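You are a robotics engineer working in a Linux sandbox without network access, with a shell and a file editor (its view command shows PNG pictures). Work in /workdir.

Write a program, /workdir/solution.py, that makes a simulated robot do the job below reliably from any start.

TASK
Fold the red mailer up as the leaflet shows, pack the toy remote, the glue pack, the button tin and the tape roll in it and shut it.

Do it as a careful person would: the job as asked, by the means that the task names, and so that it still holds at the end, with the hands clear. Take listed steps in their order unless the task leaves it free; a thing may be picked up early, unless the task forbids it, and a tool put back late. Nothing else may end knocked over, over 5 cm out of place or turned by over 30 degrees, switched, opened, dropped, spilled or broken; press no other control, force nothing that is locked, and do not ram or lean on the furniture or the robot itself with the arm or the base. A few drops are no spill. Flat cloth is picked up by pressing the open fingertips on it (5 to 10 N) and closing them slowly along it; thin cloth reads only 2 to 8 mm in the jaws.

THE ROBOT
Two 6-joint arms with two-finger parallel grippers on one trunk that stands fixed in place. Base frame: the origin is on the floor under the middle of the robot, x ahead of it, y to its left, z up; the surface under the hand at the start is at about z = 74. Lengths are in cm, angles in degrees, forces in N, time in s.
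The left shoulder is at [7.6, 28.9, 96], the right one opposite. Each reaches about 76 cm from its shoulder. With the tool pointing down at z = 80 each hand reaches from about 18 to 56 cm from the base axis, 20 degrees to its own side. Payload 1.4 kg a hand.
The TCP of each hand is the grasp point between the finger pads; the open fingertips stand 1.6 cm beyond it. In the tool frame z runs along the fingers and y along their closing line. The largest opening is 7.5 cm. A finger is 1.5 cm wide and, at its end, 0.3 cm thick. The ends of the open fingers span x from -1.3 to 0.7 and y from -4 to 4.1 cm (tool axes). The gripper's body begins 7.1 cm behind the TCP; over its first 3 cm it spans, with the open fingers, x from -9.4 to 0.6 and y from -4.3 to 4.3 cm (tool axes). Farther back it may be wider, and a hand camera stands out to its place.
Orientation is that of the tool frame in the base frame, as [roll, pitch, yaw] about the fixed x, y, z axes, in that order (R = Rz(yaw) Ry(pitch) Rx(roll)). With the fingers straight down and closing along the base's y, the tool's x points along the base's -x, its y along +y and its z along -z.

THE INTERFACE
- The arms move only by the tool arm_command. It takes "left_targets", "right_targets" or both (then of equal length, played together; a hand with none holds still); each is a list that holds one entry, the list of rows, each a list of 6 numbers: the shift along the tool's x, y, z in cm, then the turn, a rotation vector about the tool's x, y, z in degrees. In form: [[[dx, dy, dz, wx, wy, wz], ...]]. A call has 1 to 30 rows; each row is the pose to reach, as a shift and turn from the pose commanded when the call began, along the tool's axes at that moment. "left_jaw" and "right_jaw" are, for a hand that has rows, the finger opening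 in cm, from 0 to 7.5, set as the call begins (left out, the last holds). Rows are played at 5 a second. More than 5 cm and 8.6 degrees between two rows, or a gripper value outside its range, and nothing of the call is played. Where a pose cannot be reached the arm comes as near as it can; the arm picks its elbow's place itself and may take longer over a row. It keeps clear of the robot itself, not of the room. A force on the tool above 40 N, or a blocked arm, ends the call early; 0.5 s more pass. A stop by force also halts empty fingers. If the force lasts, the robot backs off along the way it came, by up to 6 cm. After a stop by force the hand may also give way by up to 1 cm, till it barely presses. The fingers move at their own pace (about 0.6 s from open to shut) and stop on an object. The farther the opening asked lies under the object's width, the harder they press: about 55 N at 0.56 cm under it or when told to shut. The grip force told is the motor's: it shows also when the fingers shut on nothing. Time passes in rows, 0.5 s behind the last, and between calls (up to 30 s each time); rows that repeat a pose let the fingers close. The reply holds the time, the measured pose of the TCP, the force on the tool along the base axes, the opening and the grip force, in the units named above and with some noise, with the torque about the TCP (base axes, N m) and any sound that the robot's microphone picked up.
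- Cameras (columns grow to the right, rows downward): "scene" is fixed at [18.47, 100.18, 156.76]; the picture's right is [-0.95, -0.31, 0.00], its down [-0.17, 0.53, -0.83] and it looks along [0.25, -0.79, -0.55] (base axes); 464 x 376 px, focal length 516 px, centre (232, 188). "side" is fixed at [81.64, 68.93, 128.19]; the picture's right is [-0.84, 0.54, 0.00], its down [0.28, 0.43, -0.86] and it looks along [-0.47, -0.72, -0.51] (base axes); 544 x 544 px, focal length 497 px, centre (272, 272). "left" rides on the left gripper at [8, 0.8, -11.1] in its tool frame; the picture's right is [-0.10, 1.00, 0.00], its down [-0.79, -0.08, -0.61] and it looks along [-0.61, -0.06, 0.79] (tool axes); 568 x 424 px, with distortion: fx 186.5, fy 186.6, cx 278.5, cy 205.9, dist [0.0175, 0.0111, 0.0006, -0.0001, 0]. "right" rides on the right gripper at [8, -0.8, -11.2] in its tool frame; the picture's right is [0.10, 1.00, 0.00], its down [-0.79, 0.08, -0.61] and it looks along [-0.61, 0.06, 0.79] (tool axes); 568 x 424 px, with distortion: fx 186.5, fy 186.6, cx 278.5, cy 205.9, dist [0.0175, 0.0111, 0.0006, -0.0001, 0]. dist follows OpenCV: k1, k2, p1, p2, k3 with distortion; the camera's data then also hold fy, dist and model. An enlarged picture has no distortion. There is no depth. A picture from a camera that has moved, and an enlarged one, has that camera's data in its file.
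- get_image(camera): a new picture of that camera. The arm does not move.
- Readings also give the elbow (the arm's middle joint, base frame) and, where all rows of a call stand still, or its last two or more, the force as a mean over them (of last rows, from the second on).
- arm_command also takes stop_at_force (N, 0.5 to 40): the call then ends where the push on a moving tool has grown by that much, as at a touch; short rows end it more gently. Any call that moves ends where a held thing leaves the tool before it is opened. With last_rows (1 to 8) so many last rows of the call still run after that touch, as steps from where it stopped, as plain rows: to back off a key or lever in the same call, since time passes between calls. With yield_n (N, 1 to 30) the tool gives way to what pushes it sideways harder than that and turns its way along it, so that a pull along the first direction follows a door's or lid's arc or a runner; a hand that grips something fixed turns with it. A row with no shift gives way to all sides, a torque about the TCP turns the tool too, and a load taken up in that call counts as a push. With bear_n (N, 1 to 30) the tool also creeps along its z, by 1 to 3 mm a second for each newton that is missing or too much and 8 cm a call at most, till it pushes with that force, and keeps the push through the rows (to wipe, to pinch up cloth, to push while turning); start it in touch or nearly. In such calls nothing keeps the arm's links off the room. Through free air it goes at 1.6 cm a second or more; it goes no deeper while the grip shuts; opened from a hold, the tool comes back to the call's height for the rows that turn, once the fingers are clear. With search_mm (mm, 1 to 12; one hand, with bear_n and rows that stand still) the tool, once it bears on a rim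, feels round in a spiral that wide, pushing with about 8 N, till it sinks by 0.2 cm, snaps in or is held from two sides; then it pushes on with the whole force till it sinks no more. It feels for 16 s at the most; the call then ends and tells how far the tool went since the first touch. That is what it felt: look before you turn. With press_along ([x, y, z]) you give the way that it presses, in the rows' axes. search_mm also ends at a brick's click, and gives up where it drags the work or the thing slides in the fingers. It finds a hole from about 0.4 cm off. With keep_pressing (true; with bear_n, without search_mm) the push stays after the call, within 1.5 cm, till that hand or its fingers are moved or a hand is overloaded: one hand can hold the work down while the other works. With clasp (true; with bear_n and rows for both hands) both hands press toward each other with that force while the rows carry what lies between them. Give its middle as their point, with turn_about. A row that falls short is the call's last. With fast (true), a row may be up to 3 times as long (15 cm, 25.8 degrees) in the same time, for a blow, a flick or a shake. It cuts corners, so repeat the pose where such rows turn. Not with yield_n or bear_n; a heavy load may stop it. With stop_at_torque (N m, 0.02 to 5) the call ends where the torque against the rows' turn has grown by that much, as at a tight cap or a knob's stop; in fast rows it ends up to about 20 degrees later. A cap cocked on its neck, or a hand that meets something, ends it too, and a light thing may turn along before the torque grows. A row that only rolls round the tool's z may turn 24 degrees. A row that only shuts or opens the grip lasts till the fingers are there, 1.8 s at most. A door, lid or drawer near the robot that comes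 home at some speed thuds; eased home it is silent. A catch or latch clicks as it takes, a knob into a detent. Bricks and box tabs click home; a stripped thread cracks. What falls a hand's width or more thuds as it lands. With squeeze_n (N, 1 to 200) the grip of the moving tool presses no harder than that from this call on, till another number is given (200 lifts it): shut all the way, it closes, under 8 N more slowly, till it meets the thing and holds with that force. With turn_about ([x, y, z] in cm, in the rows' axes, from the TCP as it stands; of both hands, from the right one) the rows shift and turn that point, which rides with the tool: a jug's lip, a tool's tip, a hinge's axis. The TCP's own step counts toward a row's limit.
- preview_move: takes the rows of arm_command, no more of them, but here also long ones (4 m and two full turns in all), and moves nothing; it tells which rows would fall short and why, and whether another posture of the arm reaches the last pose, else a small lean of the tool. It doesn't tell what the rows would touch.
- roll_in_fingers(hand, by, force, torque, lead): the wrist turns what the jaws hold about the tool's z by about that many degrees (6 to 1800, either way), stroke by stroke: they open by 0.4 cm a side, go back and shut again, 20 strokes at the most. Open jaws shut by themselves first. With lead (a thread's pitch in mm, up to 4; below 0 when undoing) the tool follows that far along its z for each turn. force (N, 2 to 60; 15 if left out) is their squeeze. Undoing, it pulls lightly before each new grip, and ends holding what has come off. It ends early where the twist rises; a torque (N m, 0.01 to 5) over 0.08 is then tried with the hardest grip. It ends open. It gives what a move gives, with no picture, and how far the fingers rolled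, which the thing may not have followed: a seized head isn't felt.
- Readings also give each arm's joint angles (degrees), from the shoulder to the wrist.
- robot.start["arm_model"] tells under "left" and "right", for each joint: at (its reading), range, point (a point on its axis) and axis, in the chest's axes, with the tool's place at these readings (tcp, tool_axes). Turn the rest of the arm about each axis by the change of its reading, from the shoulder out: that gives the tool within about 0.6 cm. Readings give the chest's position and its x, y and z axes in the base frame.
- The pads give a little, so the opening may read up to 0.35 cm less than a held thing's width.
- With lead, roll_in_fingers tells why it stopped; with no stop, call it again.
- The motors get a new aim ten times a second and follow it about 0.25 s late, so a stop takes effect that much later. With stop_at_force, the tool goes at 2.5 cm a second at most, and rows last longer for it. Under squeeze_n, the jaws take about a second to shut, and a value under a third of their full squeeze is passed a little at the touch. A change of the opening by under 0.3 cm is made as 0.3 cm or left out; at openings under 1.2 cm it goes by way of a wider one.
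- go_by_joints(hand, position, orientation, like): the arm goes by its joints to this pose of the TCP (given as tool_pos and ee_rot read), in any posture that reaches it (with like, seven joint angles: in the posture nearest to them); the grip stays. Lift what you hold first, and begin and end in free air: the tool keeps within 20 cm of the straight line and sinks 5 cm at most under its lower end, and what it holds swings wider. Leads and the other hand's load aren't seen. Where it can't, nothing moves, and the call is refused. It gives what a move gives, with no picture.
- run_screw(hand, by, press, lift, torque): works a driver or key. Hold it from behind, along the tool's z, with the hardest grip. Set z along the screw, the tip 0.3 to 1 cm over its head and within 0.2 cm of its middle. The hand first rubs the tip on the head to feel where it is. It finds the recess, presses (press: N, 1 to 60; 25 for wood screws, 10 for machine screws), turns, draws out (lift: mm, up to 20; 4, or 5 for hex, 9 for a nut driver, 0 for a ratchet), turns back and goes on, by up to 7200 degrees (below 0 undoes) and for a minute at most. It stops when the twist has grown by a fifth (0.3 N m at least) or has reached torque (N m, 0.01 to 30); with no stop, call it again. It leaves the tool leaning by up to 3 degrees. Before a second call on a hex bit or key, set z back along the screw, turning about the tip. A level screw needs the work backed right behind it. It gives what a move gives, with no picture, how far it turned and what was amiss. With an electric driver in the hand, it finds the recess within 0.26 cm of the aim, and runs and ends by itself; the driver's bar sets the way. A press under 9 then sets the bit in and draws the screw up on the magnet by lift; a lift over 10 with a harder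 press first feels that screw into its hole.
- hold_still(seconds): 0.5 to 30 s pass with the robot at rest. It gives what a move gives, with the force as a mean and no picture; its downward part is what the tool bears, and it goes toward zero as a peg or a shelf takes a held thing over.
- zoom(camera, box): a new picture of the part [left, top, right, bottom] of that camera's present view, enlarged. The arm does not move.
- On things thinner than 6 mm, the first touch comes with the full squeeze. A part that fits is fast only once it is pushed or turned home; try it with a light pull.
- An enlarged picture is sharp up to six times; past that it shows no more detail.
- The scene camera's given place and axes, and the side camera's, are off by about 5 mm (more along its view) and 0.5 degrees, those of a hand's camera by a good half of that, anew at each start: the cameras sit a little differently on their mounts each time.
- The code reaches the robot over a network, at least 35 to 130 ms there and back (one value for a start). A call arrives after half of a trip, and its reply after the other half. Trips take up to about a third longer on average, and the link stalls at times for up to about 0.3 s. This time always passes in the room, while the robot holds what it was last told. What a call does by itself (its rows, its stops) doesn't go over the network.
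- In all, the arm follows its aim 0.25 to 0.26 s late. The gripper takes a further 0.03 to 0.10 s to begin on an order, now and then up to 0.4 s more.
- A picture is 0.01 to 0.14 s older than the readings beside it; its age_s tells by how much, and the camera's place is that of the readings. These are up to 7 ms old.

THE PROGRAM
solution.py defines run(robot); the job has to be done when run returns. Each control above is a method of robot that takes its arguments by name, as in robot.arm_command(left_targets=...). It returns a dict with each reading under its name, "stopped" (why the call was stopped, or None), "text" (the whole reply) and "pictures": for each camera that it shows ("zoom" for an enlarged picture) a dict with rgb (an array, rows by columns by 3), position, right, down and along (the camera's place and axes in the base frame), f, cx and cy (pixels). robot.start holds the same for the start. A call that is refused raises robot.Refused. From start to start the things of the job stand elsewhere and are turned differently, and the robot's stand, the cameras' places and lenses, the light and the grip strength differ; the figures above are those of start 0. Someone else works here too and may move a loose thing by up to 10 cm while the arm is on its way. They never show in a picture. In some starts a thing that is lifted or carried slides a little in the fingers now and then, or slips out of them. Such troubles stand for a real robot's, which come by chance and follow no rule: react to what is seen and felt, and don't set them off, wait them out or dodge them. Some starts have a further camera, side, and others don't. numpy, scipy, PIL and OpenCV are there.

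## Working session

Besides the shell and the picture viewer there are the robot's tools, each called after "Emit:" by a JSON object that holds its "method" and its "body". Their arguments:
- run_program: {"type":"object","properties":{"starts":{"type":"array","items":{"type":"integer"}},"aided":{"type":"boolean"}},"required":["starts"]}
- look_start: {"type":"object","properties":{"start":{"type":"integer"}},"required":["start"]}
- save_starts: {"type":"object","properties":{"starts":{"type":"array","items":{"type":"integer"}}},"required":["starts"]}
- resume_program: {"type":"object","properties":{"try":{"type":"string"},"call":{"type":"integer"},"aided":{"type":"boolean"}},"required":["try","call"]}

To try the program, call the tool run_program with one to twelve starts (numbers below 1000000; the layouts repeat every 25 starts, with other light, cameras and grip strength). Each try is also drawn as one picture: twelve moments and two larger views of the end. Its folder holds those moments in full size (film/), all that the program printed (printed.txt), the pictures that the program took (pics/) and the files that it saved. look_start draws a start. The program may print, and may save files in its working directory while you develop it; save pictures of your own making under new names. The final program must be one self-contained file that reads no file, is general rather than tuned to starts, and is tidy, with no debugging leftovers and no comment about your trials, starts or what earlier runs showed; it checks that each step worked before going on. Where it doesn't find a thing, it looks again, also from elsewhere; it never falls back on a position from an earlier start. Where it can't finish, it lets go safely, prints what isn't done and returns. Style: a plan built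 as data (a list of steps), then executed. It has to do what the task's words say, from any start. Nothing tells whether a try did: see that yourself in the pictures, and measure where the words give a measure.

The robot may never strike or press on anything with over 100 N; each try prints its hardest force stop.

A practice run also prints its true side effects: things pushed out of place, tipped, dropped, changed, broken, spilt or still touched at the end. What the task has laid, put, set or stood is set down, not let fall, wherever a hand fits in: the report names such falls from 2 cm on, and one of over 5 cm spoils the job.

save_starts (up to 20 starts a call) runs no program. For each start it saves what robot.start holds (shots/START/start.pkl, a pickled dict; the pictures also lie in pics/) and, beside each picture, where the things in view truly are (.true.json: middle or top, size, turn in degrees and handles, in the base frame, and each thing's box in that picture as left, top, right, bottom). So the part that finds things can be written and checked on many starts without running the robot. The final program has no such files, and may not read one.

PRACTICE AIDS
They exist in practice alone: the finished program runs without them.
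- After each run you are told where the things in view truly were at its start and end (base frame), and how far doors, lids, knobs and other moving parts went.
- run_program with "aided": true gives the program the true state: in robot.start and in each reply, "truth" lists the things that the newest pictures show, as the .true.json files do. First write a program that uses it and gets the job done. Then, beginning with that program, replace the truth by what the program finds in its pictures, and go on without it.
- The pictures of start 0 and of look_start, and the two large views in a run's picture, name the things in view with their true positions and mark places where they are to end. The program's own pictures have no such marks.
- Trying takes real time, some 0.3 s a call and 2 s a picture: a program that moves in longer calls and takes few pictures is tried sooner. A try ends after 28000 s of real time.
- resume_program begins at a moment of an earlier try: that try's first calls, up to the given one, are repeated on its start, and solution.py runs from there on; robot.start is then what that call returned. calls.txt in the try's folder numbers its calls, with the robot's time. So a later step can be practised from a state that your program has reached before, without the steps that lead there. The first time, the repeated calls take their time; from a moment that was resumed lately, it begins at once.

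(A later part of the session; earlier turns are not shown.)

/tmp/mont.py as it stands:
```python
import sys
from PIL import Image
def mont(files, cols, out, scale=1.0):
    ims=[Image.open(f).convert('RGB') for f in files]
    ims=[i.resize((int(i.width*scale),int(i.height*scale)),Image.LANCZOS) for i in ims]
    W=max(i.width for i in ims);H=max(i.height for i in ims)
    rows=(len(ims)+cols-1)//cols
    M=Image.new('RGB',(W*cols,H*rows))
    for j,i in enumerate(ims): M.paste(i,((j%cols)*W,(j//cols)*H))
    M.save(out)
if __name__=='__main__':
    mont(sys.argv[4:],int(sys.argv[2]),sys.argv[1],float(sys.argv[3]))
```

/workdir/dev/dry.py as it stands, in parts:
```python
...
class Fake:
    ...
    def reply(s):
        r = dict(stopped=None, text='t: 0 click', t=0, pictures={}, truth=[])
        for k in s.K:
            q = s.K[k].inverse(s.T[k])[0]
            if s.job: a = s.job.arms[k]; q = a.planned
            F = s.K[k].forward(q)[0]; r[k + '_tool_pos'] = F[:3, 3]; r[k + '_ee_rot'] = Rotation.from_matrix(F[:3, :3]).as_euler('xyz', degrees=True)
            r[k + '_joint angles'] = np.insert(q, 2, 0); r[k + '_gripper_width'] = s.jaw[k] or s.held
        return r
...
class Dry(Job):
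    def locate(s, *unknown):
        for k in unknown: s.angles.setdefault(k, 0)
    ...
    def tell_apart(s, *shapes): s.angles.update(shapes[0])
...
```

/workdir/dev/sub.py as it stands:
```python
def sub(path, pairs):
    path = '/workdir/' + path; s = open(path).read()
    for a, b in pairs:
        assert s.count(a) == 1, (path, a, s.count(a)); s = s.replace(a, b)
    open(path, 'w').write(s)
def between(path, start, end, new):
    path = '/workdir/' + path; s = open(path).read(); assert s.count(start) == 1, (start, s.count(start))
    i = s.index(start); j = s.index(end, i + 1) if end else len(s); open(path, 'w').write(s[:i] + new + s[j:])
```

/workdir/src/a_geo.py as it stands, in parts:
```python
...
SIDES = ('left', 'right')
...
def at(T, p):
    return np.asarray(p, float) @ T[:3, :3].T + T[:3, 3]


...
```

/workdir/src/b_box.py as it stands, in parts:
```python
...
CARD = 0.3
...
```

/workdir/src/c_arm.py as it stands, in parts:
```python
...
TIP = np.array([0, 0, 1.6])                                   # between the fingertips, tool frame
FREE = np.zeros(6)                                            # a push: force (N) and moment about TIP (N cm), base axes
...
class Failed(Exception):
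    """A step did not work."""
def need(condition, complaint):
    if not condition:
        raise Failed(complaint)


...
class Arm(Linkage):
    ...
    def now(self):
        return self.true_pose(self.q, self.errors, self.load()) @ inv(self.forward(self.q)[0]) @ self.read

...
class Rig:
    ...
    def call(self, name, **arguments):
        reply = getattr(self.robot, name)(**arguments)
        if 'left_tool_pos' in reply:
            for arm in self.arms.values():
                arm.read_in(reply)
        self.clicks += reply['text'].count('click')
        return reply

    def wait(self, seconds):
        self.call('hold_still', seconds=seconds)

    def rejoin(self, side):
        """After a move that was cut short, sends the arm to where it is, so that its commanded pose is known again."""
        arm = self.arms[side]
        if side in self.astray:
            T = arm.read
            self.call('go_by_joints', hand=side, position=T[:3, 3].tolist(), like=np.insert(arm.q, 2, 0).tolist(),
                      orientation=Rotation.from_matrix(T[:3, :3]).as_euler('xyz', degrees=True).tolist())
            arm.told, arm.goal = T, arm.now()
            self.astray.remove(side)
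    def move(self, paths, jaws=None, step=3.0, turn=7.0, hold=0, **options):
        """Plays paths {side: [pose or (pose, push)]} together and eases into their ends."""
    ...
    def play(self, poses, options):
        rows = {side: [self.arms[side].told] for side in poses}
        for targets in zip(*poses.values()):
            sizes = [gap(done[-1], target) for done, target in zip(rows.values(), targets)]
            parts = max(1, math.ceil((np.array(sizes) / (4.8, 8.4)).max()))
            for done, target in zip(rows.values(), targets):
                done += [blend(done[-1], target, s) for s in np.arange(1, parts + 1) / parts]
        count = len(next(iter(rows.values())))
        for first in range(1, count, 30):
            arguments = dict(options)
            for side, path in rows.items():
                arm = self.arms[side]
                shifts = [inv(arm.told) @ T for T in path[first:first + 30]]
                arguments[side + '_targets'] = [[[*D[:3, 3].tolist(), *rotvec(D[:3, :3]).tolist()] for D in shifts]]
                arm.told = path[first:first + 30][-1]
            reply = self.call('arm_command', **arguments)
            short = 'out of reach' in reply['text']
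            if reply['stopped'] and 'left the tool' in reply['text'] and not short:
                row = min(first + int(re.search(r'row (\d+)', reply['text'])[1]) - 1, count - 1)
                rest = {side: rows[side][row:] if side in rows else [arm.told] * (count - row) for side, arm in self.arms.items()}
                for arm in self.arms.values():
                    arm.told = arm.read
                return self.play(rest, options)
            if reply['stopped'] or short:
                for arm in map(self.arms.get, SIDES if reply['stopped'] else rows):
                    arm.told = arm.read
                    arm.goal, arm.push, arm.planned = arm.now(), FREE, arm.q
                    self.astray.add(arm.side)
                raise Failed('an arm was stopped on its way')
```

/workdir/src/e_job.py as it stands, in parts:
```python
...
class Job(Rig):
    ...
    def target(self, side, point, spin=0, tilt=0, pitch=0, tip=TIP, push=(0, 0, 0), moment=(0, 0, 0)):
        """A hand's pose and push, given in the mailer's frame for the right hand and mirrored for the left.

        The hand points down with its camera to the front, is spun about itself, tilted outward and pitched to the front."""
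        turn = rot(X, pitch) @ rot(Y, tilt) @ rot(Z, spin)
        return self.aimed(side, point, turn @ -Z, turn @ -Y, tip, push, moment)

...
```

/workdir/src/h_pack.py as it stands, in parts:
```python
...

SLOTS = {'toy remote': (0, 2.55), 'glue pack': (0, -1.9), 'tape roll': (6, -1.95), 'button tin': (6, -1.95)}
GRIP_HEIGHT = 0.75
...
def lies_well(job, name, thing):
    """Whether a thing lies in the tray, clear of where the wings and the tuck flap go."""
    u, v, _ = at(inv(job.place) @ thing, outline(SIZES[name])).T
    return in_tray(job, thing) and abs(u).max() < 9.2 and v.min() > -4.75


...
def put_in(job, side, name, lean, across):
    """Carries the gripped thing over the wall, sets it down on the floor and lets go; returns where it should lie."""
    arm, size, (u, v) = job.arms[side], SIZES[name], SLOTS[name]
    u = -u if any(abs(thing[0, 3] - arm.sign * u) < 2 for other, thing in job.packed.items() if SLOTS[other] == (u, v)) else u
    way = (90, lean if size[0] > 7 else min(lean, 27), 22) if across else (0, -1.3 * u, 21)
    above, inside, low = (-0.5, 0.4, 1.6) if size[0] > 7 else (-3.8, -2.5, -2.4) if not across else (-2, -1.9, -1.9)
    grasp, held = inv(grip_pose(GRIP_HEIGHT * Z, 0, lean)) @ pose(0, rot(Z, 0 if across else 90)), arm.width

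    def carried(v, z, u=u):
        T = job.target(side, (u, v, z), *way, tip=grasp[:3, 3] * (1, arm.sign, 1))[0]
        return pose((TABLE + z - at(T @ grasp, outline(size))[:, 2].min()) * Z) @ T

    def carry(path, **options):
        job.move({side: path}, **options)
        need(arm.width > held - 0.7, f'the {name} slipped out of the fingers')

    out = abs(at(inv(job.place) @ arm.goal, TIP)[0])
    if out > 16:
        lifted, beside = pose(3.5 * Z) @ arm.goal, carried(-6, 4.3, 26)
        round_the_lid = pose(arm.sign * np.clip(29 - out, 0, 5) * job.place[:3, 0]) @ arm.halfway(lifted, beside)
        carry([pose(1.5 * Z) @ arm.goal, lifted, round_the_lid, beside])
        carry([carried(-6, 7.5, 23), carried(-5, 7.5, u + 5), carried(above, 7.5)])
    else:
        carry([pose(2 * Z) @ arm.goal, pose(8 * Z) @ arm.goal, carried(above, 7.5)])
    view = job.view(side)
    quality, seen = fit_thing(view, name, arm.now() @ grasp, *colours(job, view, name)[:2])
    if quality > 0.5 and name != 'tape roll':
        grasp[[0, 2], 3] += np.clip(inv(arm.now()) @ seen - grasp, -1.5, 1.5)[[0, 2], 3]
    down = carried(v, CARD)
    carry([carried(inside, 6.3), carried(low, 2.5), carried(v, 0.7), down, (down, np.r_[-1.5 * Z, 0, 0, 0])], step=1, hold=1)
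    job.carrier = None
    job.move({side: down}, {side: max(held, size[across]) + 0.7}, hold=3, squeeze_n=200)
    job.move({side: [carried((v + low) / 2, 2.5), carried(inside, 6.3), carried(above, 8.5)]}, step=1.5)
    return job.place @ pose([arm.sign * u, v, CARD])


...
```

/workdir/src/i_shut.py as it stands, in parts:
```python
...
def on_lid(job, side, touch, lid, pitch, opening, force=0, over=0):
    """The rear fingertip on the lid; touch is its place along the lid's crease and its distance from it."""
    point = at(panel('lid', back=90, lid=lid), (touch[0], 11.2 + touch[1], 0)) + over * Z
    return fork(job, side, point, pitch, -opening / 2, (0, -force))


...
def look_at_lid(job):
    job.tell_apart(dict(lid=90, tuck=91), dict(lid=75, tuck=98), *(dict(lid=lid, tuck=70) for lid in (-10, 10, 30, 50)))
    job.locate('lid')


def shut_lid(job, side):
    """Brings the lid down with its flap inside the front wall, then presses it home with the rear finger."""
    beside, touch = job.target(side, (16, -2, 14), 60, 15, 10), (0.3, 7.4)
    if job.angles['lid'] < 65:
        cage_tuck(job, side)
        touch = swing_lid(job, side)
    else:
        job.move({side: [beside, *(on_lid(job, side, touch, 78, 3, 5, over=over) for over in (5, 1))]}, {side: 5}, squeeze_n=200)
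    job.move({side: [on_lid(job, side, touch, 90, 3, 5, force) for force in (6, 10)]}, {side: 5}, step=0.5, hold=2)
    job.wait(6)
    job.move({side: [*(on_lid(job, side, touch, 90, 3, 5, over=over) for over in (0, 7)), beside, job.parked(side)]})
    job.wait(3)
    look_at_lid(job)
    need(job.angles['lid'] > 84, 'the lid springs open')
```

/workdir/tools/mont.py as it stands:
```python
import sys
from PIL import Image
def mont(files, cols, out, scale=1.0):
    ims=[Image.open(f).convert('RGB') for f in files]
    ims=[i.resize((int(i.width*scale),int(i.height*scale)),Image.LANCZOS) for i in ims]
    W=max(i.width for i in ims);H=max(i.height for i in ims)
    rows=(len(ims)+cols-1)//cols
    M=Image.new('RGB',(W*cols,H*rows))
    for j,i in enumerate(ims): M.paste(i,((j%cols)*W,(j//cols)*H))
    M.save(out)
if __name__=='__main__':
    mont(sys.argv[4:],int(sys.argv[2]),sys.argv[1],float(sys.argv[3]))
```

```bash
cd /workdir; cat src/g_goods.py src/y_plan.py src/z_run.py; cat dev/dbg.py; cat dev/exp.py dev/rs.sh dev/lg.sh dev/mk.sh; cat /tmp/t3.py
```

```text
# ---------------------------------------------------------------- seeing the goods
# A thing's pose is that of the middle of its underside, with x along its length.

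SIZES = {'toy remote': (14, 4, 1.8), 'glue pack': (5.8, 2.6, 2), 'tape roll': (4.1, 4.1, 1.9), 'button tin': (3.9, 3.9, 2)}
MAT, CORE = 0.8, 2.3                                          # the thickness of a mat, the width of the tape roll's hole


def colours(job, view, name):
    """Where a picture has the colour of a thing (for the tape roll: of its hole), what may border on it, and that of a mat."""
    logs = np.log(view.colour + 10)
    tints = np.stack([logs[..., 0] - logs[..., 1], logs[..., 2] - logs[..., 1], logs.max(2)], 2)
    table = sample(tints, view.project(GROUND[job.room > 1.5][::3, None])[0])[:, 0]
    wood = table[(abs(table[:, 0] - 0.27) < 0.25) & (abs(table[:, 1] + 0.45) < 0.3) & (table[:, 2] > 4.3)]
    red, blue, light = np.moveaxis(tints - (np.median(wood, 0) if len(wood) > 30 else (0.2, -0.3, 5.2)), 2, 0)
    plain = ramp(red, -0.48, -0.34) * ramp(red, 0.35, 0.2)
    own = {'toy remote': plain * ramp(1.2 * blue - light, 0.6, 0.8),
           'glue pack': ramp(red + 0.3 * blue, 0.04, 0.12) * ramp(red - blue, 0.25, 0.4) * ramp(blue, 0.15, 0),
           'button tin': ramp(blue, -0.25, -0.45) * ramp(red + 0.3 * blue, 0.08, 0),
           'tape roll': ramp(light - cv2.dilate(light.copy(), np.ones((25, 25))), -0.5, -0.9)}[name] * view.colour.any(2)
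    border = (1 - own) * (plain * ramp(blue, -0.2, -0.05) if name == 'tape roll' else 1)
    return own, border, ramp(red, -0.3, -0.4)


def outline(size, grown=0):
    """Points round a thing's underside."""
    ways = np.array([(cos(angle), sin(angle), 0) for angle in range(10, 370, 20)])
    return (ways if size[0] == size[1] else np.sign(ways)) * (np.array(size) / 2 + grown)


def cover(view, name, thing, grown=0):
    """The pixels that a thing covers (for the tape roll: the top of its hole)."""
    size, mask = SIZES[name], np.zeros(view.card.shape, np.uint8)
    rim, levels = (outline((CORE, CORE, 0), grown), size[2:]) if name == 'tape roll' else (outline(size, grown), (0, size[2]))
    pixels = view.project(at(thing, np.concatenate([rim + level * Z for level in levels])))[0]
    return cv2.fillConvexPoly(mask, cv2.convexHull(np.round((np.clip(pixels, -2000, 2000) - 0.5) * 8).astype(np.int32)), 1, shift=3)


def fit_thing(view, name, guess, own, border):
    """Shifts a thing in its own plane to fit the picture; returns how well it then does (0 to 1), and its pose."""
    area, evidence = cover(view, name, guess).sum() + 1, (2 * own - 1).astype(np.float32)

    def score(x):
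        return cv2.sumElems(evidence * cover(view, name, shifted(guess, x)))[0] / area - 0.01 * np.hypot(*x[:2])

    thing = shifted(guess, climb(score, np.zeros(3), [0.6, 0.6, 8 * (SIZES[name][0] != SIZES[name][1])])[0])
    inside = cover(view, name, thing, -0.2) > 0
    around = cover(view, name, thing, 0.7) > cover(view, name, thing, 0.25)
    whole = inside.sum() > 15 and around.any() and not (inside[[0, -1]].any() or inside[:, [0, -1]].any())
    return whole and own[inside].mean() * border[around].mean(), thing


def patches(view, name, own):
    """Rough poses for the patches of a thing's colour that are about its size."""
    length, width, height = (CORE, CORE, 2 * SIZES[name][2]) if name == 'tape roll' else SIZES[name]
    for contour in cv2.findContours((own > 0.5).astype(np.uint8), cv2.RETR_LIST, cv2.CHAIN_APPROX_SIMPLE)[0]:
        points = view.on_plane(contour[:, 0] + 0.5, TABLE + MAT + height / 2)[:, :2].astype(np.float32)
        (x, y), sides, yaw = cv2.minAreaRect(points)
        if 0.6 * length < max(sides) < length + 4.5 and 0.5 * width < min(sides) < width + 4 and 15 < x < 85 and abs(y) < 70:
            yield from (pose(MAT * Z) @ on_table(x, y, yaw + 90 * (sides[1] > sides[0]) + turn) for turn in (0, 90)[:1 + (4.5 < length < 7)])


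def in_tray(job, thing):
    return np.all(abs(at(inv(job.place), thing[:3, 3])[:2]) < (10.5, 5.4))


def spot(job, view, name, guesses=()):
    """The best fit of a thing that lies on a mat, on the table or in the tray."""
    own, border, mat = colours(job, view, name)
    fits = [fit_thing(view, name, guess, own, border) for guess in (*guesses, *patches(view, name, own))]
    quality, thing = max(fits, key=lambda fit: fit[0], default=(0, None))
    if not quality:
        return 0, None
    on_mat = sample(mat, view.project(at(thing, outline(SIZES[name], 1.3)))[0]).mean() > 0.25
    ray = at(thing, SIZES[name][2] / 2 * Z) - view.place[:3, 3]
    drop = TABLE + (CARD if in_tray(job, thing) else MAT * on_mat) - thing[2, 3]
    return fit_thing(view, name, pose(ray * drop / ray[2]) @ thing, own, border)

# ---------------------------------------------------------------- when a step fails

def let_go(job):
    """Sets down what is carried, opens the hands and draws them back."""
    for side, arm in job.arms.items():
        with contextlib.suppress(Failed, job.robot.Refused):
            if job.carrier == side and arm.width > 1.4:
                job.move({side: pose((TABLE + MAT + GRIP_HEIGHT - at(arm.goal, TIP)[2]) * Z) @ arm.goal}, step=1, stop_at_force=12)
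        out, _, height = abs(at(inv(job.place) @ arm.now(), TIP))
        with contextlib.suppress(Failed, job.robot.Refused):
            job.move({side: arm.now()}, hold=2)
            job.move({side: arm.goal}, {side: 7.5 if height > 9 else min(7.5, arm.width + 2.5)}, hold=3, squeeze_n=200)
        with contextlib.suppress(Failed, job.robot.Refused):
            if height < 9 or out < 16:
                back = arm.goal @ pose(-4.5 * Z)
                raised = pose(np.clip((12 if out < 26 else 3) - height, 0, 8) * Z) @ back
                job.move({side: [back, raised, pose(arm.sign * max(0, 14 - out) * job.place[:3, 0]) @ raised]}, step=1.5)
    job.holder = job.carrier = None
    for side in SIDES:
        with contextlib.suppress(Failed, job.robot.Refused):
            job.park(side)
        with contextlib.suppress(Failed, job.robot.Refused):
            job.rejoin(side)


def recover(job):
    """Lets go, looks how the mailer now lies and stands, and brings it back to its place if it has been moved."""
    let_go(job)
    if job.room is None:
        return
    job.settled = False
    if job.angles.get('back', 0) > 10 and not clicked(job, 'right'):
        job.tell_apart(dict(floor=0, back=82), dict(floor=14, back=46), dict(floor=18, back=18))
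        job.locate('floor', 'back')
    elif job.angles.get('tuck', 0) > 40:
        look_at_lid(job)
    else:
        job.locate(*sorted(job.loose))
    if not near(job.place, job.home, 2.5, 6) and job.angles.get('lid', 0) < 20:
        if job.angles.get('front', 0) < 55:
            square_up(job)
        else:
            recentre(job, 'right' if job.place[1, 3] < job.home[1, 3] else 'left')
            let_go(job)
    job.settled = True


# ---------------------------------------------------------------- the plan

TRIES = 4
# what is to be done, how many steps to go back by if it fails, the action and its arguments
PLAN = [
    ('find the blank and calibrate the hands on it', 0, survey),
    ('square the blank up', 0, square_up),
    ('lift the right front ear', 0, lift_ear, 'right'),
    ('lift the front wall', 1, lift_front, 'right'),
    ('stand the front wall up', 2, stand_front, 'right'),
    ('fold the left front ear in', 0, fold_front_ear, 'left'),
    ('fold the left back ear in', 0, fold_back_ear, 'left'),
    ('loosen the left side', 0, loosen_strip, 'left'),
    ('put the blank straight', 0, recentre, 'right'),
    ('fold the right front ear in', 0, fold_front_ear, 'right'),
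    ('fold the right back ear in', 0, fold_back_ear, 'right'),
    ('loosen the right side', 0, loosen_strip, 'right'),
    ('put the blank straight again', 0, recentre, 'left'),
    ('raise the back wall', 0, raise_back, 'right'),
    ('roll the right side wall in', 1, close_side, 'right'),
    ('let go of the back wall', 0, leave_back, 'right'),
    ('roll the left side wall in', 0, close_side, 'left'),
    ('let go of the tray', 0, finish_tray),
    ('pack the toy remote', 0, pack, 'toy remote'),
    ('pack the glue pack', 0, pack, 'glue pack'),
    ('pack the button tin', 0, pack, 'button tin'),
    ('pack the tape roll', 0, pack, 'tape roll'),
    ('fold the left wing in', 0, turn_wing, 'left'),
    ('crease the left wing', 1, crease_wing, 'left'),
    ('fold the right wing in', 0, turn_wing, 'right'),
    ('crease the right wing', 1, crease_wing, 'right'),
    ('crease the tuck flap', 0, crease_tuck, 'right'),
    ('shut the lid', 0, shut_lid, 'right'),
]


def execute(job, number=0):
    """Works through the plan; after a failure it lets go, looks again and retries. Returns the steps that are not done."""
    failures, shaken = [0] * len(PLAN), False
    while number < len(PLAN):
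        what, back, action, *arguments = PLAN[number]
        try:
            if shaken:
                recover(job)
            action(job, *arguments)
            number, shaken = number + 1, False
        except (Failed, job.robot.Refused, np.linalg.LinAlgError, ValueError, cv2.error) as trouble:
            print(f'Trying to {what}: {trouble}.')
            failures[number] += 1
            if failures[number] == TRIES:
                let_go(job)
                break
            number, shaken = number - back, True
    return [step[0] for step in PLAN[number:]]


def run(robot):
    left_to_do = execute(Job(robot))
    print('Not done: ' + '; '.join(left_to_do) + '.' if left_to_do else 'The mailer is folded, packed and shut.')

import pickle, os, sys, time, traceback
from PIL import Image
np.set_printoptions(precision=2, suppress=True, linewidth=200)
TNAME = {'front wall': 'front', 'back wall': 'back', 'lid': 'lid', 'tuck flap': 'tuck'}
for _s in SIDES:
    for _a, _b in (('front ear', 'front ear'), ('back ear', 'back ear'), ('outer wall', 'outer'), ('wall top', 'top'), ('inner wall', 'inner'), ('lid wing', 'wing')): TNAME[_s + ' ' + _a] = _s + ' ' + _b
SHORT = lambda n: ''.join(w[0] for w in n.split()).upper() if ' ' in n else n
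LOG = []; FAULTS = []
def say(*a): LOG.append(' '.join(map(str, a))); open('log.txt', 'a').write(LOG[-1] + '\n')
def caller():
    f = sys._getframe(2); out = []
    while f and f.f_code.co_name not in ('drive', 'run', 'go', 'execute'):
        if f.f_code.co_name not in ('move', 'play', 'call', 'park', 'pinch', 'locate'): out.append('%s:%d' % (f.f_code.co_name, f.f_lineno - f.f_code.co_firstlineno))
        f = f.f_back
    return '<'.join(out)
class Dev(Job):
    snaps = True
    def __init__(s, robot):
        Job.__init__(s, robot); s.calls = 0; s.ang = {}; s.things = {}; s.trueM = None; s.gauge = np.eye(4); s.lags = []; s.pics = []; s.t = 0
        s.fixed = {k: {a: b for a, b in c.items() if a != 'rgb'} for k, c in robot.start['pictures'].items() if k in ('scene', 'side')}; s.absorb(robot.start)
    def absorb(s, r):
        t = r.get('truth') or []
        for x in t:
            old = s.things.get(x['name'])
            if old and x['name'] in SIZES and np.linalg.norm(np.subtract(old['centre'], x['centre'])) > 1.5 and min(a.width for a in s.arms.values()) < 9: say('   moved', x['name'], old['centre'], '->', x['centre'], x['yaw'], x['tilt'])
            s.things[x['name']] = x
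            if x['name'] == 'red mailer': s.trueM = pose([*x['centre'][:2], TABLE], rot(Z, x['yaw'])); s.lift = (x['centre'][2] - 74.15, x['tilt'])
        s.ang.update({TNAME[x['name'][11:]]: x['now'] for x in t if 'now' in x})
    def call(s, name, **kw):
        r = Job.call(s, name, **kw); s.calls += 1; s.absorb(r); s.t = r.get('t', s.t)
        if 'left_tool_pos' in r:
            for line in r['text'].split('\n'):
                key = line.split(':')[0]
                if not (key.startswith(('left_', 'right_', 'chest')) or key == 't' or 'joints allow' in key or 'stops so far' in key or not key): say('  !! call', s.calls, caller(), line[:170])
            s.lags.append({k: dict(call=s.calls, told=a.inverse(a.told)[0], read=a.inverse(a.read)[0], head=a.heading.copy(), push=a.push, plan=a.planned) for k, a in s.arms.items()})
        return r
    def row(s, arm, goal, push):
        T = Job.row(s, arm, goal, push)
        if arm.margin < 0: say('  IK', caller(), arm.side, 'margin %.0f' % arm.margin, arm.planned.round(0))
        return T
    def state(s):
        if s.trueM is None: return ''
        D = inv(s.place) @ s.gauge @ s.trueM
        return ' '.join('%s=%.0f' % (SHORT(k), s.ang[k]) for k in PANELS if abs(s.ang.get(k, 0)) >= 1.5 and (k in s.loose or abs(s.ang[k] - s.angles.get(k, 0)) > 2.5)) + ' d(%.1f %.1f %.0f)' % (D[0, 3], D[1, 3], heading(D)) + (' up%.1f/%d' % s.lift if s.lift[0] > 0.25 or s.lift[1] > 1 else '')
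    def snap(s, name, p=(0, 0, 4), size=44):
        cam = 'side' if 'side' in s.fixed else 'scene'; c = s.fixed[cam]; q = at(inv(camera_pose(c)) @ s.place, p); u, v = c['cx'] + c['f'] * q[0] / q[2], c['cy'] + c['f'] * q[1] / q[2]; h = size * c['f'] / q[2] / 2
        W, H = 2 * c['cx'], 2 * c['cy']
        r = s.call('zoom', camera=cam, box=[int(max(0, u - h)), int(max(0, v - h * H / W)), int(min(W, u + h)), int(min(H, v + h * H / W))])
        Image.fromarray(r['pictures']['zoom']['rgb']).save('s%03d_%s.jpg' % (s.calls, name), quality=88)
    def move(s, paths, *a, **k):
        who = caller()
        try: Job.move(s, paths, *a, **k)
        finally:
            near = [x for x in paths if at(s.arms[x].goal, TIP)[2] < TABLE + 8 or s.arms[x].push.any() or 'wing' in who or 'tuck' in who or 'lid' in who]
            if s.snaps and near and not who.startswith(('survey', 'square_up')): s.snap(who.split('<')[0].replace(':', '_'))
            if not who.startswith('survey'): say('  [%d %s]' % (s.calls, who), s.state() if s.snaps and near else '', *['|%s e%s w%.2f' % (x[0], (at(inv(s.place) @ s.arms[x].now(), TIP) - at(inv(s.place) @ s.arms[x].goal, TIP)).round(1).tolist(), s.arms[x].width) + s.force(x) for x in paths])
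        if FAULTS and who.startswith(FAULTS[0]):
            FAULTS.pop(0); s.astray |= set(paths); raise Failed('injected')
    def measure(s, name, bent):
        r = Job.measure(s, name, bent); say('  <%d measure %s %.0f true %.0f>' % (s.calls, name, r, s.ang.get(name, 0))); return r
    def tell_apart(s, *shapes):
        Job.tell_apart(s, *shapes); say('  <%d tell_apart' % s.calls, {SHORT(k): (s.angles[k], round(s.ang.get(k, 0))) for k in shapes[0]})
    def force(s, x):
        a = s.arms[x]
        if not a.push.any(): return ''
        T, P, A = a.forward(a.q); lag = a.inverse(a.told)[0] - a.inverse(a.read)[0] - SAG * weight_torques(T, P, A); tau = (lag - a.play * a.heading * 0.7) / GIVE
        J = np.array([joint_torques(P, A, at(T, TIP), e) for e in np.eye(3)] + list(A.T / 100)).T; W = 1 / (a.play / GIVE); S = np.array([9, 9, 9, 15, 15, 15.])
        w = S * np.linalg.solve((J * S).T * W ** 2 @ (J * S) + np.eye(6) * .25, (J * S).T * W ** 2 @ tau)
        return ' F%s' % (s.place[:3, :3].T @ w[:3]).round(1).tolist()
    def locate(s, *unknown):
        before = (s.place, dict(s.angles), sorted(s.loose | set(unknown)), unknown); s.seen = []
        try: return Job.locate(s, *unknown)
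        finally:
            pickle.dump(dict(views=s.seen, before=before, after=(s.place, dict(s.angles)), true=(s.gauge @ s.trueM if s.trueM is not None else None, dict(s.ang)), things=s.things, gauge=s.gauge, arms={k: (a.now(), a.width, a.q) for k, a in s.arms.items()}), open('v%03d.pkl' % s.calls, 'wb'))
            say('  <%d locate %s t=%.0f> (%.1f %.1f %.0f) ag %.2f' % (s.calls, caller(), s.t, *s.place[:2, 3], heading(s.place), AG[-1] if AG else 0), s.state(), '| err', *['%s%+.0f' % (SHORT(k), s.angles.get(k, 0) - s.ang.get(k, 0)) for k in before[2] if abs(s.angles.get(k, 0) - s.ang.get(k, 0)) > 1.5])
    def mark(s, name):
        s.wait(0.5); d = {k: v for k, v in s.__dict__.items() if k not in ('robot', 'seen')}; pickle.dump({**d, "arms": {k: a.__dict__ for k, a in s.arms.items()}}, open("state_%s_%d.pkl" % (name, s.calls), "wb"))
AG = []; _fit_mailer = fit_mailer; _calibrate = calibrate; _View = View; CUR = []
def fit_mailer(*a, **k): r = _fit_mailer(*a, **k); AG.append(r[2]); return r
class View(_View):
    def __init__(v, camera, picture, place):
        _View.__init__(v, camera, picture, place)
        if CUR and hasattr(CUR[0], 'seen') and picture is not CUR[0].scene_picture: CUR[0].seen.append((camera, picture, place))
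def calibrate(job, sightings):
    t = time.time(); r = _calibrate(job, sightings)
    if len(sightings) > 4:
        if job.trueM is not None:
            a = np.subtract(*(job.things['red mailer %s inner wall' % k]['centre'] for k in SIDES[::-1])) if all('red mailer %s inner wall' % k in job.things for k in SIDES) else job.trueM[:3, 0]
            job.gauge = job.place @ inv(on_table(*job.trueM[:2, 3], math.degrees(math.atan2(a[1], a[0]))))
        say('  cal', len(sightings), 'misfit med %.1f max %.1f' % (np.median(r), max(r)), 'gauge', at(job.gauge, (40, 0, 74)) - (40, 0, 74), '%.1f' % heading(job.gauge), 't %.1f' % (time.time() - t))
        pickle.dump(dict(sightings=sightings, views=job.seen, place=job.place, things=job.things, gauge=job.gauge, errors={k: a.errors for k, a in job.arms.items()}, start=job.robot.start), open('cal.pkl', 'wb'))
    return r
def resume(robot, path):
    G = Dev.__new__(Dev); G.__dict__.update(pickle.load(open(path, 'rb'))); G.robot = robot
    for k, d in list(G.arms.items()): G.arms[k] = Arm.__new__(Arm); G.arms[k].__dict__.update(d)
    return G
_spot = spot; _fit_thing = fit_thing; _recover = recover; NF = [0]
def thing_error(job, name, T):
    t = job.things.get(name)
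    if T is None or not t: return ''
    true = job.gauge @ pose(np.array(t['centre']) - Z * SIZES[name][2] / 2, rot(Z, t['yaw']))
    return 'err %s%s' % ((T[:3, 3] - true[:3, 3]).round(1).tolist(), ' %.0f' % wrap(heading(T) - heading(true), 180) if SIZES[name][0] > 5 else '')
def keep(job, view, name, guesses, tag):
    NF[0] += 1; v = [v for v in job.seen if v[2] is view.place][-1:]
    pickle.dump(dict(views=v, name=name, guesses=guesses, things=job.things, gauge=job.gauge, place=job.place), open('%s%03d%s.pkl' % (tag, job.calls, view.camera[0]), 'wb'))
def spot(job, view, name, guesses=()):
    q, T = _spot(job, view, name, guesses); keep(job, view, name, guesses, 'g')
    if q > .25 or len(guesses): say('  spot', job.calls, caller(), view.camera[0], 'q %.2f' % q, '' if T is None else T[:3, 3].round(1).tolist(), thing_error(job, name, T))
    return q, T
def fit_thing(view, name, guess, *a):
    q, T = _fit_thing(view, name, guess, *a)
    if sys._getframe(1).f_code.co_name == 'put_in':
        job = CUR[0]; keep(job, view, name, [guess], 'h'); say('  inhand', job.calls, 'q %.2f' % q, 'shift', (inv(guess) @ T)[:2, 3].round(1).tolist(), 'guess', thing_error(job, name, guess), 'fit', thing_error(job, name, T))
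    return q, T
def recover(job):
    say('== recover call', job.calls); _recover(job); say('== recovered call', job.calls)
class Enough(Exception): pass
def drive(job, first=0, last=99):
    CUR[:] = [job]; job.seen = []
    for k, v in dict(clicks_before={k: -1 for k, n in (('right', 14), ('left', 16)) if first > n}, packed={}, carrier=None, settled=first > 1, astray=set()).items(): job.__dict__.setdefault(k, v)
    def wrapped(n, what, step):
        def go(job, *args):
            if job.calls != calls0: job.mark('%02d' % n)
            if n > last: raise Enough()
            say('== %d %s call %d t %.0f' % (n, what, job.calls, job.t))
            try: step(job, *args)
            except Exception as e: say('FAILED', job.calls, repr(e), traceback.format_exc(limit=-2) if not isinstance(e, Failed) else ''); job.snap('failed'); raise
        return go
    calls0 = job.calls; PLAN[:] = [(what, back, wrapped(n, what, step), *args) for n, (what, back, step, *args) in enumerate(PLAN)]
    try: rest = execute(job, first); print('not done: ' + rest[0] if rest else 'all done', 't %.0f' % job.t)
    except Enough: print('done', last)
    except Exception as e: say(traceback.format_exc(limit=-3)); print('CRASH', repr(e))
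    say('== end call', job.calls); job.snap('end')
    pickle.dump(job.lags, open('lags.pkl', 'wb'))
def run(robot):
    drive(Dev(robot))
#!/bin/bash
# rs.sh run start saved-step [first [last]] : build a resume program, print the call to resume from; X=extra code, C=call
cd /workdir; f=$(ls runs/$1_start$2/state_$(printf %02d $3)${C:+_$C}*.pkl | head -1)
printf "%s\ndef run(robot):\n    drive(resume(robot, '/workdir/$f'), ${4:-$3}, ${5:-99})\n" "$X" > dev/exp_r.py; bash dev/mk.sh exp_r.py; echo $f; python3 -c "
import pickle; print('call', pickle.load(open('$f','rb'))['calls'])"
#!/bin/bash
# lg.sh run start [from-step [to-step]] : compact log
f=/workdir/runs/$1_start$2/log.txt
awk -v a=${3:-0} -v b=${4:-99} '/^== [0-9]/{n=$2} n>=a && n<=b' $f | sed 's/<[a-z_]*:[0-9]*//g; s/, / /g; s/-0\.0\b/0/g; s/\b0\.0\b/0/g; s/\b0\././g' | cut -c1-${W:-170}
#!/bin/bash
cd /workdir; cat src/[a-y]_*.py dev/dbg.py dev/${1:-exp.py} > solution.py; python3 -c "import ast;ast.parse(open('/workdir/solution.py').read())"
exec(open('/workdir/dev/base.py').read())
for f in ['099_start12/v632','099_start12/v647','099_start13/v633','099_start14/v633','099_start16/v645','099_start17/v649','099_start18/v634','098_start13/v629','098_start13/v651']:
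    d = pickle.load(open('/workdir/runs/%s.pkl' % f, 'rb')); views = [View(*v) for v in d['views']][-3:]
    place, angles = d['before'][:2]; out = []
    for lid in (91, 86, 81, 74):
        a = {**angles, 'lid': lid, 'tuck': 179 - lid}
        points = [rim_points(np.eye(4), a, at(inv(place), view.place[:3, 3])) for view in views]
        x, s = climb(lambda x: sum(view.overlap(at(shifted(place, x), rim)) for view, rim in zip(views, points)), np.zeros(3), [0.8, 0.8, 2], 3)
        P, A, ag = fit_mailer(views, shifted(place, x), a, ['lid', 'tuck'])
        out.append('%d: %.0f ag %.2f lid %.0f' % (lid, s, ag, A['lid']))
    print(f, 'true %.0f' % d['true'][1]['lid'], *out, sep=' | ')
```

```bash
cd /workdir; cp -r src src_old_099; cat > /tmp/e.py <<'EOF'
exec(open('/workdir/dev/sub.py').read())
sub('src/h_pack.py', [
("'tape roll': (6, -1.95), 'button tin': (6, -1.95)}", "'tape roll': (5.45, -1.95), 'button tin': (5.45, -1.95)}"),
("abs(u).max() < 9.2", "abs(u).max() < 8.6"),
("way = (90, lean if size[0] > 7 else min(lean, 27), 22) if across else (0, -1.3 * u, 21)", "way = (90, lean if size[0] > 7 else min(lean, 27), 22) if across else (0, -1.4 * u, 21)"),
("def carried(v, z, u=u):", "def carried(v, z, u=1.1 * u):"),
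("carried(-5, 7.5, u + 5)", "carried(-5, 7.5, u + 5.5)"),
("""    down = carried(v, CARD)
    carry([carried(inside, 6.3), carried(low, 2.5), carried(v, 0.7), down, (down, np.r_[-1.5 * Z, 0, 0, 0])], step=1, hold=1)""",
"""    down = carried(v, CARD, u)
    carry([carried(inside, 6.3), carried(low, 2.5), carried(v, 1), carried(v, 0.7, u), down, (down, np.r_[-1.5 * Z, 0, 0, 0])], step=1, hold=1)"""),
("[carried((v + low) / 2, 2.5), carried(inside, 6.3), carried(above, 8.5)]", "[carried((v + low) / 2, 2.5, u), carried(inside, 6.3), carried(above, 8.5)]"),
])
sub('src/i_shut.py', [
("""    job.tell_apart(dict(lid=90, tuck=91), dict(lid=75, tuck=98), *(dict(lid=lid, tuck=70) for lid in (-10, 10, 30, 50)))
    job.locate('lid')
""", """    job.tell_apart(*(dict(lid=lid, tuck=179 - lid) for lid in (91, 81, 73)), *(dict(lid=lid, tuck=70) for lid in (-10, 10, 30, 50)))
    job.locate(*['lid'] if job.angles['lid'] < 65 else [])
"""),
("""    beside, touch = job.target(side, (16, -2, 14), 60, 15, 10), (0.3, 7.4)
""", """    arm, beside, touch = job.arms[side], job.target(side, (16, -2, 14), 60, 15, 10), (0.3, 7.4)
"""),
("""    job.move({side: [on_lid(job, side, touch, 90, 3, 5, force) for force in (6, 10)]}, {side: 5}, step=0.5, hold=2)
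    job.wait(6)
""", """    for force in (10, 13, 16):
        job.move({side: [on_lid(job, side, touch, 90, 3, 5, share * force) for share in (0.6, 1)]}, {side: 5}, step=0.5, hold=2)
        job.wait(6)
        home = at(arm.now(), TIP)[2] < at(arm.goal, TIP)[2] + 0.6
        if home:
            break
"""),
("""    need(job.angles['lid'] > 84, 'the lid springs open')""", """    need(home, 'the lid does not go all the way down')
    need(job.angles['lid'] > 85, 'the lid springs open')"""),
])
sub('src/c_arm.py', [
("""    def wait(self, seconds):
        self.call('hold_still', seconds=seconds)
""", """    def wait(self, seconds):
        if self.call('hold_still', seconds=seconds)['stopped']:
            self.cut_short(SIDES)

    def cut_short(self, sides):
        for arm in map(self.arms.get, sides):
            arm.told = arm.read
            arm.goal, arm.push, arm.planned = arm.now(), FREE, arm.q
        self.astray.update(sides)
        raise Failed('an arm was stopped')
"""),
("""                for arm in map(self.arms.get, SIDES if reply['stopped'] else rows):
                    arm.told = arm.read
                    arm.goal, arm.push, arm.planned = arm.now(), FREE, arm.q
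                    self.astray.add(arm.side)
                raise Failed('an arm was stopped on its way')
""", """                self.cut_short(SIDES if reply['stopped'] else rows)
"""),
])
EOF
python3 /tmp/e.py; grep -n "!!" runs/099_start17/log.txt | tail -5; dev/lg.sh 099 17 27 27; ls runs/099_start17/ | grep state; tail -12 runs/099_start17/calls.txt | cut -c1-200
```

```text
150:  !! call 320 close_side:21 heard: click, click
172:  !! call 360 stroke_side:10<close_side:16 heard: click, click
357:  !! call 640 wait:1<shut_lid:9 stopped (right hand): the force on the tool passed its limit at 43 N (the readings are from after the stop); the commanded pose is now the measured one
== 27 shut the lid call 625 t 764
  [627 cage_tuck:13] lid=-11 tuck=68 LW=102 RT=86 RI=93 RW=103 d(0 -.3 -0) |r e[-.3 -.1 .5] w4.00
  [629 cage_tuck:14] lid=18 tuck=98 LW=102 RT=86 RI=93 RW=102 d(0 -.3 -0) |r e[0 .1 0] w4.03 F[.2 .7 -4.2]
  [631 cage_tuck:16] lid=25 tuck=116 LW=102 RT=86 RI=93 RW=102 d(0 -.3 -0) |r e[.2 -.3 -.3] w4.00 F[-.3 2.4 -6.4]
  [633 cage_tuck:17] lid=25 tuck=116 LW=102 RT=86 RI=93 RW=102 d(0 -.3 -0) |r e[.2 -.3 -.3] w4.00 F[-.1 2.0 -6.1]
  [635 swing_lid:7] lid=69 tuck=116 LW=102 RT=86 RI=93 RW=102 d(0 -.3 -0) |r e[-.1 -.4 -.1] w3.91 F[-.8 1.9 -4.9]
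  [637 swing_lid:10] lid=79 tuck=99 LW=102 RT=86 RI=93 RW=102 d(.3 -.4 -0) |r e[.2 -.3 .4] w4.43 F[-.8 .6 -7.0]
  [639 shut_lid:8] lid=80 tuck=98 LW=102 RT=86 RI=93 RW=102 d(.3 -.3 -0) |r e[-.2 -.2 1.2] w5.02 F[-1.8 1.1 -15.8]
  !! call 640 wait:1 stopped (right hand): the force on the tool passed its limit at 43 N (the readings are from after the stop); the commanded pose is now the measured o
  [642 shut_lid:10] lid=91 tuck=88 LW=102 RT=86 RI=93 RW=102 d(.6 -.7 -0) |r e[-1.9 2.6 2.3] w5.02
  <646 tell_apart {'lid': (90 91) 'tuck': (91 88)}
  <649 locate look_at_lid:2 t=799> (39.6 3.4 -85) ag .62 lid=91 tuck=88 LW=102 RT=86 RI=93 RW=102 d(.1 -.5 -0) | err tuck+3
== end call 649
state_01_35.pkl
state_02_52.pkl
state_03_72.pkl
state_04_89.pkl
state_05_125.pkl
state_06_145.pkl
state_07_165.pkl
state_08_181.pkl
state_09_192.pkl
state_10_221.pkl
state_11_241.pkl
state_12_257.pkl
state_13_263.pkl
state_14_294.pkl
state_15_327.pkl
state_16_342.pkl
state_17_369.pkl
state_18_376.pkl
state_19_411.pkl
state_20_454.pkl
state_21_485.pkl
state_22_519.pkl
state_23_543.pkl
state_24_557.pkl
state_25_585.pkl
state_26_599.pkl
state_27_625.pkl
639 787.3 s zoom
640 790.8 s hold_still
641 795.8 s arm_command
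642 795.8 s zoom
643 799.4 s hold_still
644 799.4 s zoom
645 799.5 s get_image
646 799.6 s get_image
647 799.7 s zoom
648 799.8 s get_image
649 799.9 s get_image
650 800.1 s zoom
```

```bash
cd /workdir; for r in 098_start9 098_start11 098_start15 098_start13 099_start12 099_start13 099_start14 099_start16 099_start17 099_start18; do echo "## $r"; dev/lg.sh ${r%_*} ${r#*start} 27 27 | grep -E "cage_tuck:17|swing_lid|FAILED" | sed 's/LW=[0-9]* RT=[0-9]* RI=[0-9]* RW=[0-9]*//'; done
```

```text
## 098_start9
## 098_start11
## 098_start15
## 098_start13
FAILED 615 Failed('the lid slipped out of the pinch') 
FAILED 638 Failed('the lid slipped out of the pinch') 
FAILED 660 Failed('the lid slipped out of the pinch') 
FAILED 683 Failed('the lid slipped out of the pinch') 
## 099_start12
  [613 cage_tuck:17] lid=22 tuck=116 LW=102 RW=102 d(-.1 -.1 -0) |r e[0 .1 0] w3.90 F[-.9 2.1 -9.3]
  [615 swing_lid:7] lid=81 tuck=98 LW=102 RW=102 d(-.2 2.3 -1) |r e[-.4 0 .1] w0.86 F[-.1 1.4 -4.8]
FAILED 615 Failed('the lid slipped out of the pinch') 
## 099_start13
  [617 cage_tuck:17] lid=21 tuck=116  d(0 -.2 0) |r e[0 .1 .1] w3.81 F[-1.0 2.3 -9.9]
  [619 swing_lid:7] lid=74 tuck=116  d(0 -.2 0) |r e[0 -.6 -.6] w3.48 F[.1 1.1 -3.2]
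  [621 swing_lid:10] lid=90 tuck=90  d(.1 0 0) |r e[.6 -.9 -.8] w4.25 F[.4 0 -2.8]
## 099_start14
  [617 cage_tuck:17] lid=28 tuck=116 LW=103 RW=102 d(-.1 .1 1) |r e[.3 -.3 -.4] w3.75 F[-.8 2.0 -8.0]
  [619 swing_lid:7] lid=69 tuck=116 LW=103 RW=102 d(-.1 .1 1) |r e[-.1 -.2 0] w3.66 F[-.8 1.6 -5.4]
  [621 swing_lid:10] lid=86 tuck=93 LW=102 RW=102 d(0 0 1) |r e[.1 -.2 -.4] w4.24 F[.7 -.2 -3.5]
## 099_start16
  [629 cage_tuck:17] lid=20 tuck=116 LT=90 LI=90  d(-.1 -.1 -1) |r e[0 .3 .1] w3.80 F[-.7 1.7 -8.4]
  [631 swing_lid:7] lid=71 tuck=116 LT=90 LI=90  d(-.1 -.1 -1) |r e[-.2 -.4 -.3] w3.62 F[.5 0 -2.6]
  [633 swing_lid:10] lid=86 tuck=94 LT=90 LI=90  d(.1 -.1 0) |r e[.2 -.3 -.4] w4.12 F[.6 -.2 -3.6]
## 099_start17
  [633 cage_tuck:17] lid=25 tuck=116  d(0 -.3 -0) |r e[.2 -.3 -.3] w4.00 F[-.1 2.0 -6.1]
  [635 swing_lid:7] lid=69 tuck=116  d(0 -.3 -0) |r e[-.1 -.4 -.1] w3.91 F[-.8 1.9 -4.9]
  [637 swing_lid:10] lid=79 tuck=99  d(.3 -.4 -0) |r e[.2 -.3 .4] w4.43 F[-.8 .6 -7.0]
## 099_start18
  [618 cage_tuck:17] lid=21 tuck=116  d(.2 -.1 -0) |r e[.1 .1 .1] w3.89 F[-.9 1.9 -8.8]
  [620 swing_lid:7] lid=80 tuck=98  d(.2 1.0 1) |r e[-.1 -.6 -.5] w2.42 F[.3 .4 -2.7]
  [622 swing_lid:10] lid=91 tuck=89  d(.2 1.1 1) |r e[.7 -.5 -.9] w4.27 F[.5 -.5 -2.1]
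```

```bash
cd /workdir; for r in 098_start9 098_start11 098_start15; do echo "## $r"; grep -E "cage_tuck|swing_lid|FAILED" runs/$r/log.txt | sed 's/LW=[0-9]*//; s/RT=[0-9]* RI=[0-9]*//; s/RW=[0-9]*//' | cut -c1-150; done; ls runs/099_start12 | grep -E "s6[01]"; python3 tools/mont.py /tmp/o.png 3 1 runs/099_start12/s61[135]*.jpg runs/099_start14/s61[579]*.jpg
```

```text
## 098_start9
  [603 cage_tuck:13<shut_lid:3] lid=-9 tuck=68    d(0.1 -0.1 -0) |r e[-0.3, -0.1, 0.4] w3.38
  [605 cage_tuck:14<shut_lid:3] lid=19 tuck=98    d(0.1 -0.1 -0) |r e[0.1, -0.0, 0.1] w3.42 F[0.1, 0.8, -4.2]
  [607 cage_tuck:15<shut_lid:3] lid=34 tuck=113    d(0.1 -0.1 -0) |r e[0.2, -1.0, -0.6] w3.46 F[0.0, 3.1, -6.7]
  [609 cage_tuck:16<shut_lid:3] lid=32 tuck=116    d(0.0 0.3 -0) |r e[0.1, -0.7, -0.6] w2.95 F[0.3, 2.3, -5.8]
## 098_start11
  [630 cage_tuck:13<shut_lid:3] lid=-9 tuck=68    d(0.1 -0.1 0) |r e[-0.1, -0.2, 0.6] w3.40
  [632 cage_tuck:14<shut_lid:3] lid=18 tuck=100    d(0.1 -0.1 0) |r e[-0.1, -0.1, -0.2] w3.42 F[0.7, 0.7, -3.7]
  [634 cage_tuck:15<shut_lid:3] lid=23 tuck=116    d(0.1 -0.1 0) |r e[0.0, -0.0, -0.3] w3.51 F[-0.6, 2.3, -8.4]
  [636 cage_tuck:16<shut_lid:3] lid=23 tuck=116    d(0.1 -0.1 0) |r e[0.0, -0.1, -0.3] w3.49 F[-0.5, 1.8, -8.3]
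## 098_start15
  [633 cage_tuck:13<shut_lid:3] lid=-8 tuck=68    d(0.0 -0.1 0) |r e[-0.1, -0.2, 0.4] w3.42
  [635 cage_tuck:14<shut_lid:3] lid=18 tuck=97    d(0.0 -0.1 0) |r e[0.0, 0.0, -0.1] w3.42 F[0.2, 0.9, -4.7]
  [637 cage_tuck:15<shut_lid:3] lid=21 tuck=116    d(0.0 -0.1 0) |r e[-0.0, 0.2, -0.1] w3.49 F[-0.5, 2.0, -8.2]
  [639 cage_tuck:16<shut_lid:3] lid=21 tuck=116    d(0.0 -0.1 0) |r e[-0.1, 0.1, -0.1] w3.46 F[-0.2, 1.7, -8.1]
s601_release_wall_4.jpg
s607_cage_tuck_13.jpg
s609_cage_tuck_14.jpg
s611_cage_tuck_16.jpg
s613_cage_tuck_17.jpg
s615_swing_lid_7.jpg
s616_failed.jpg
```

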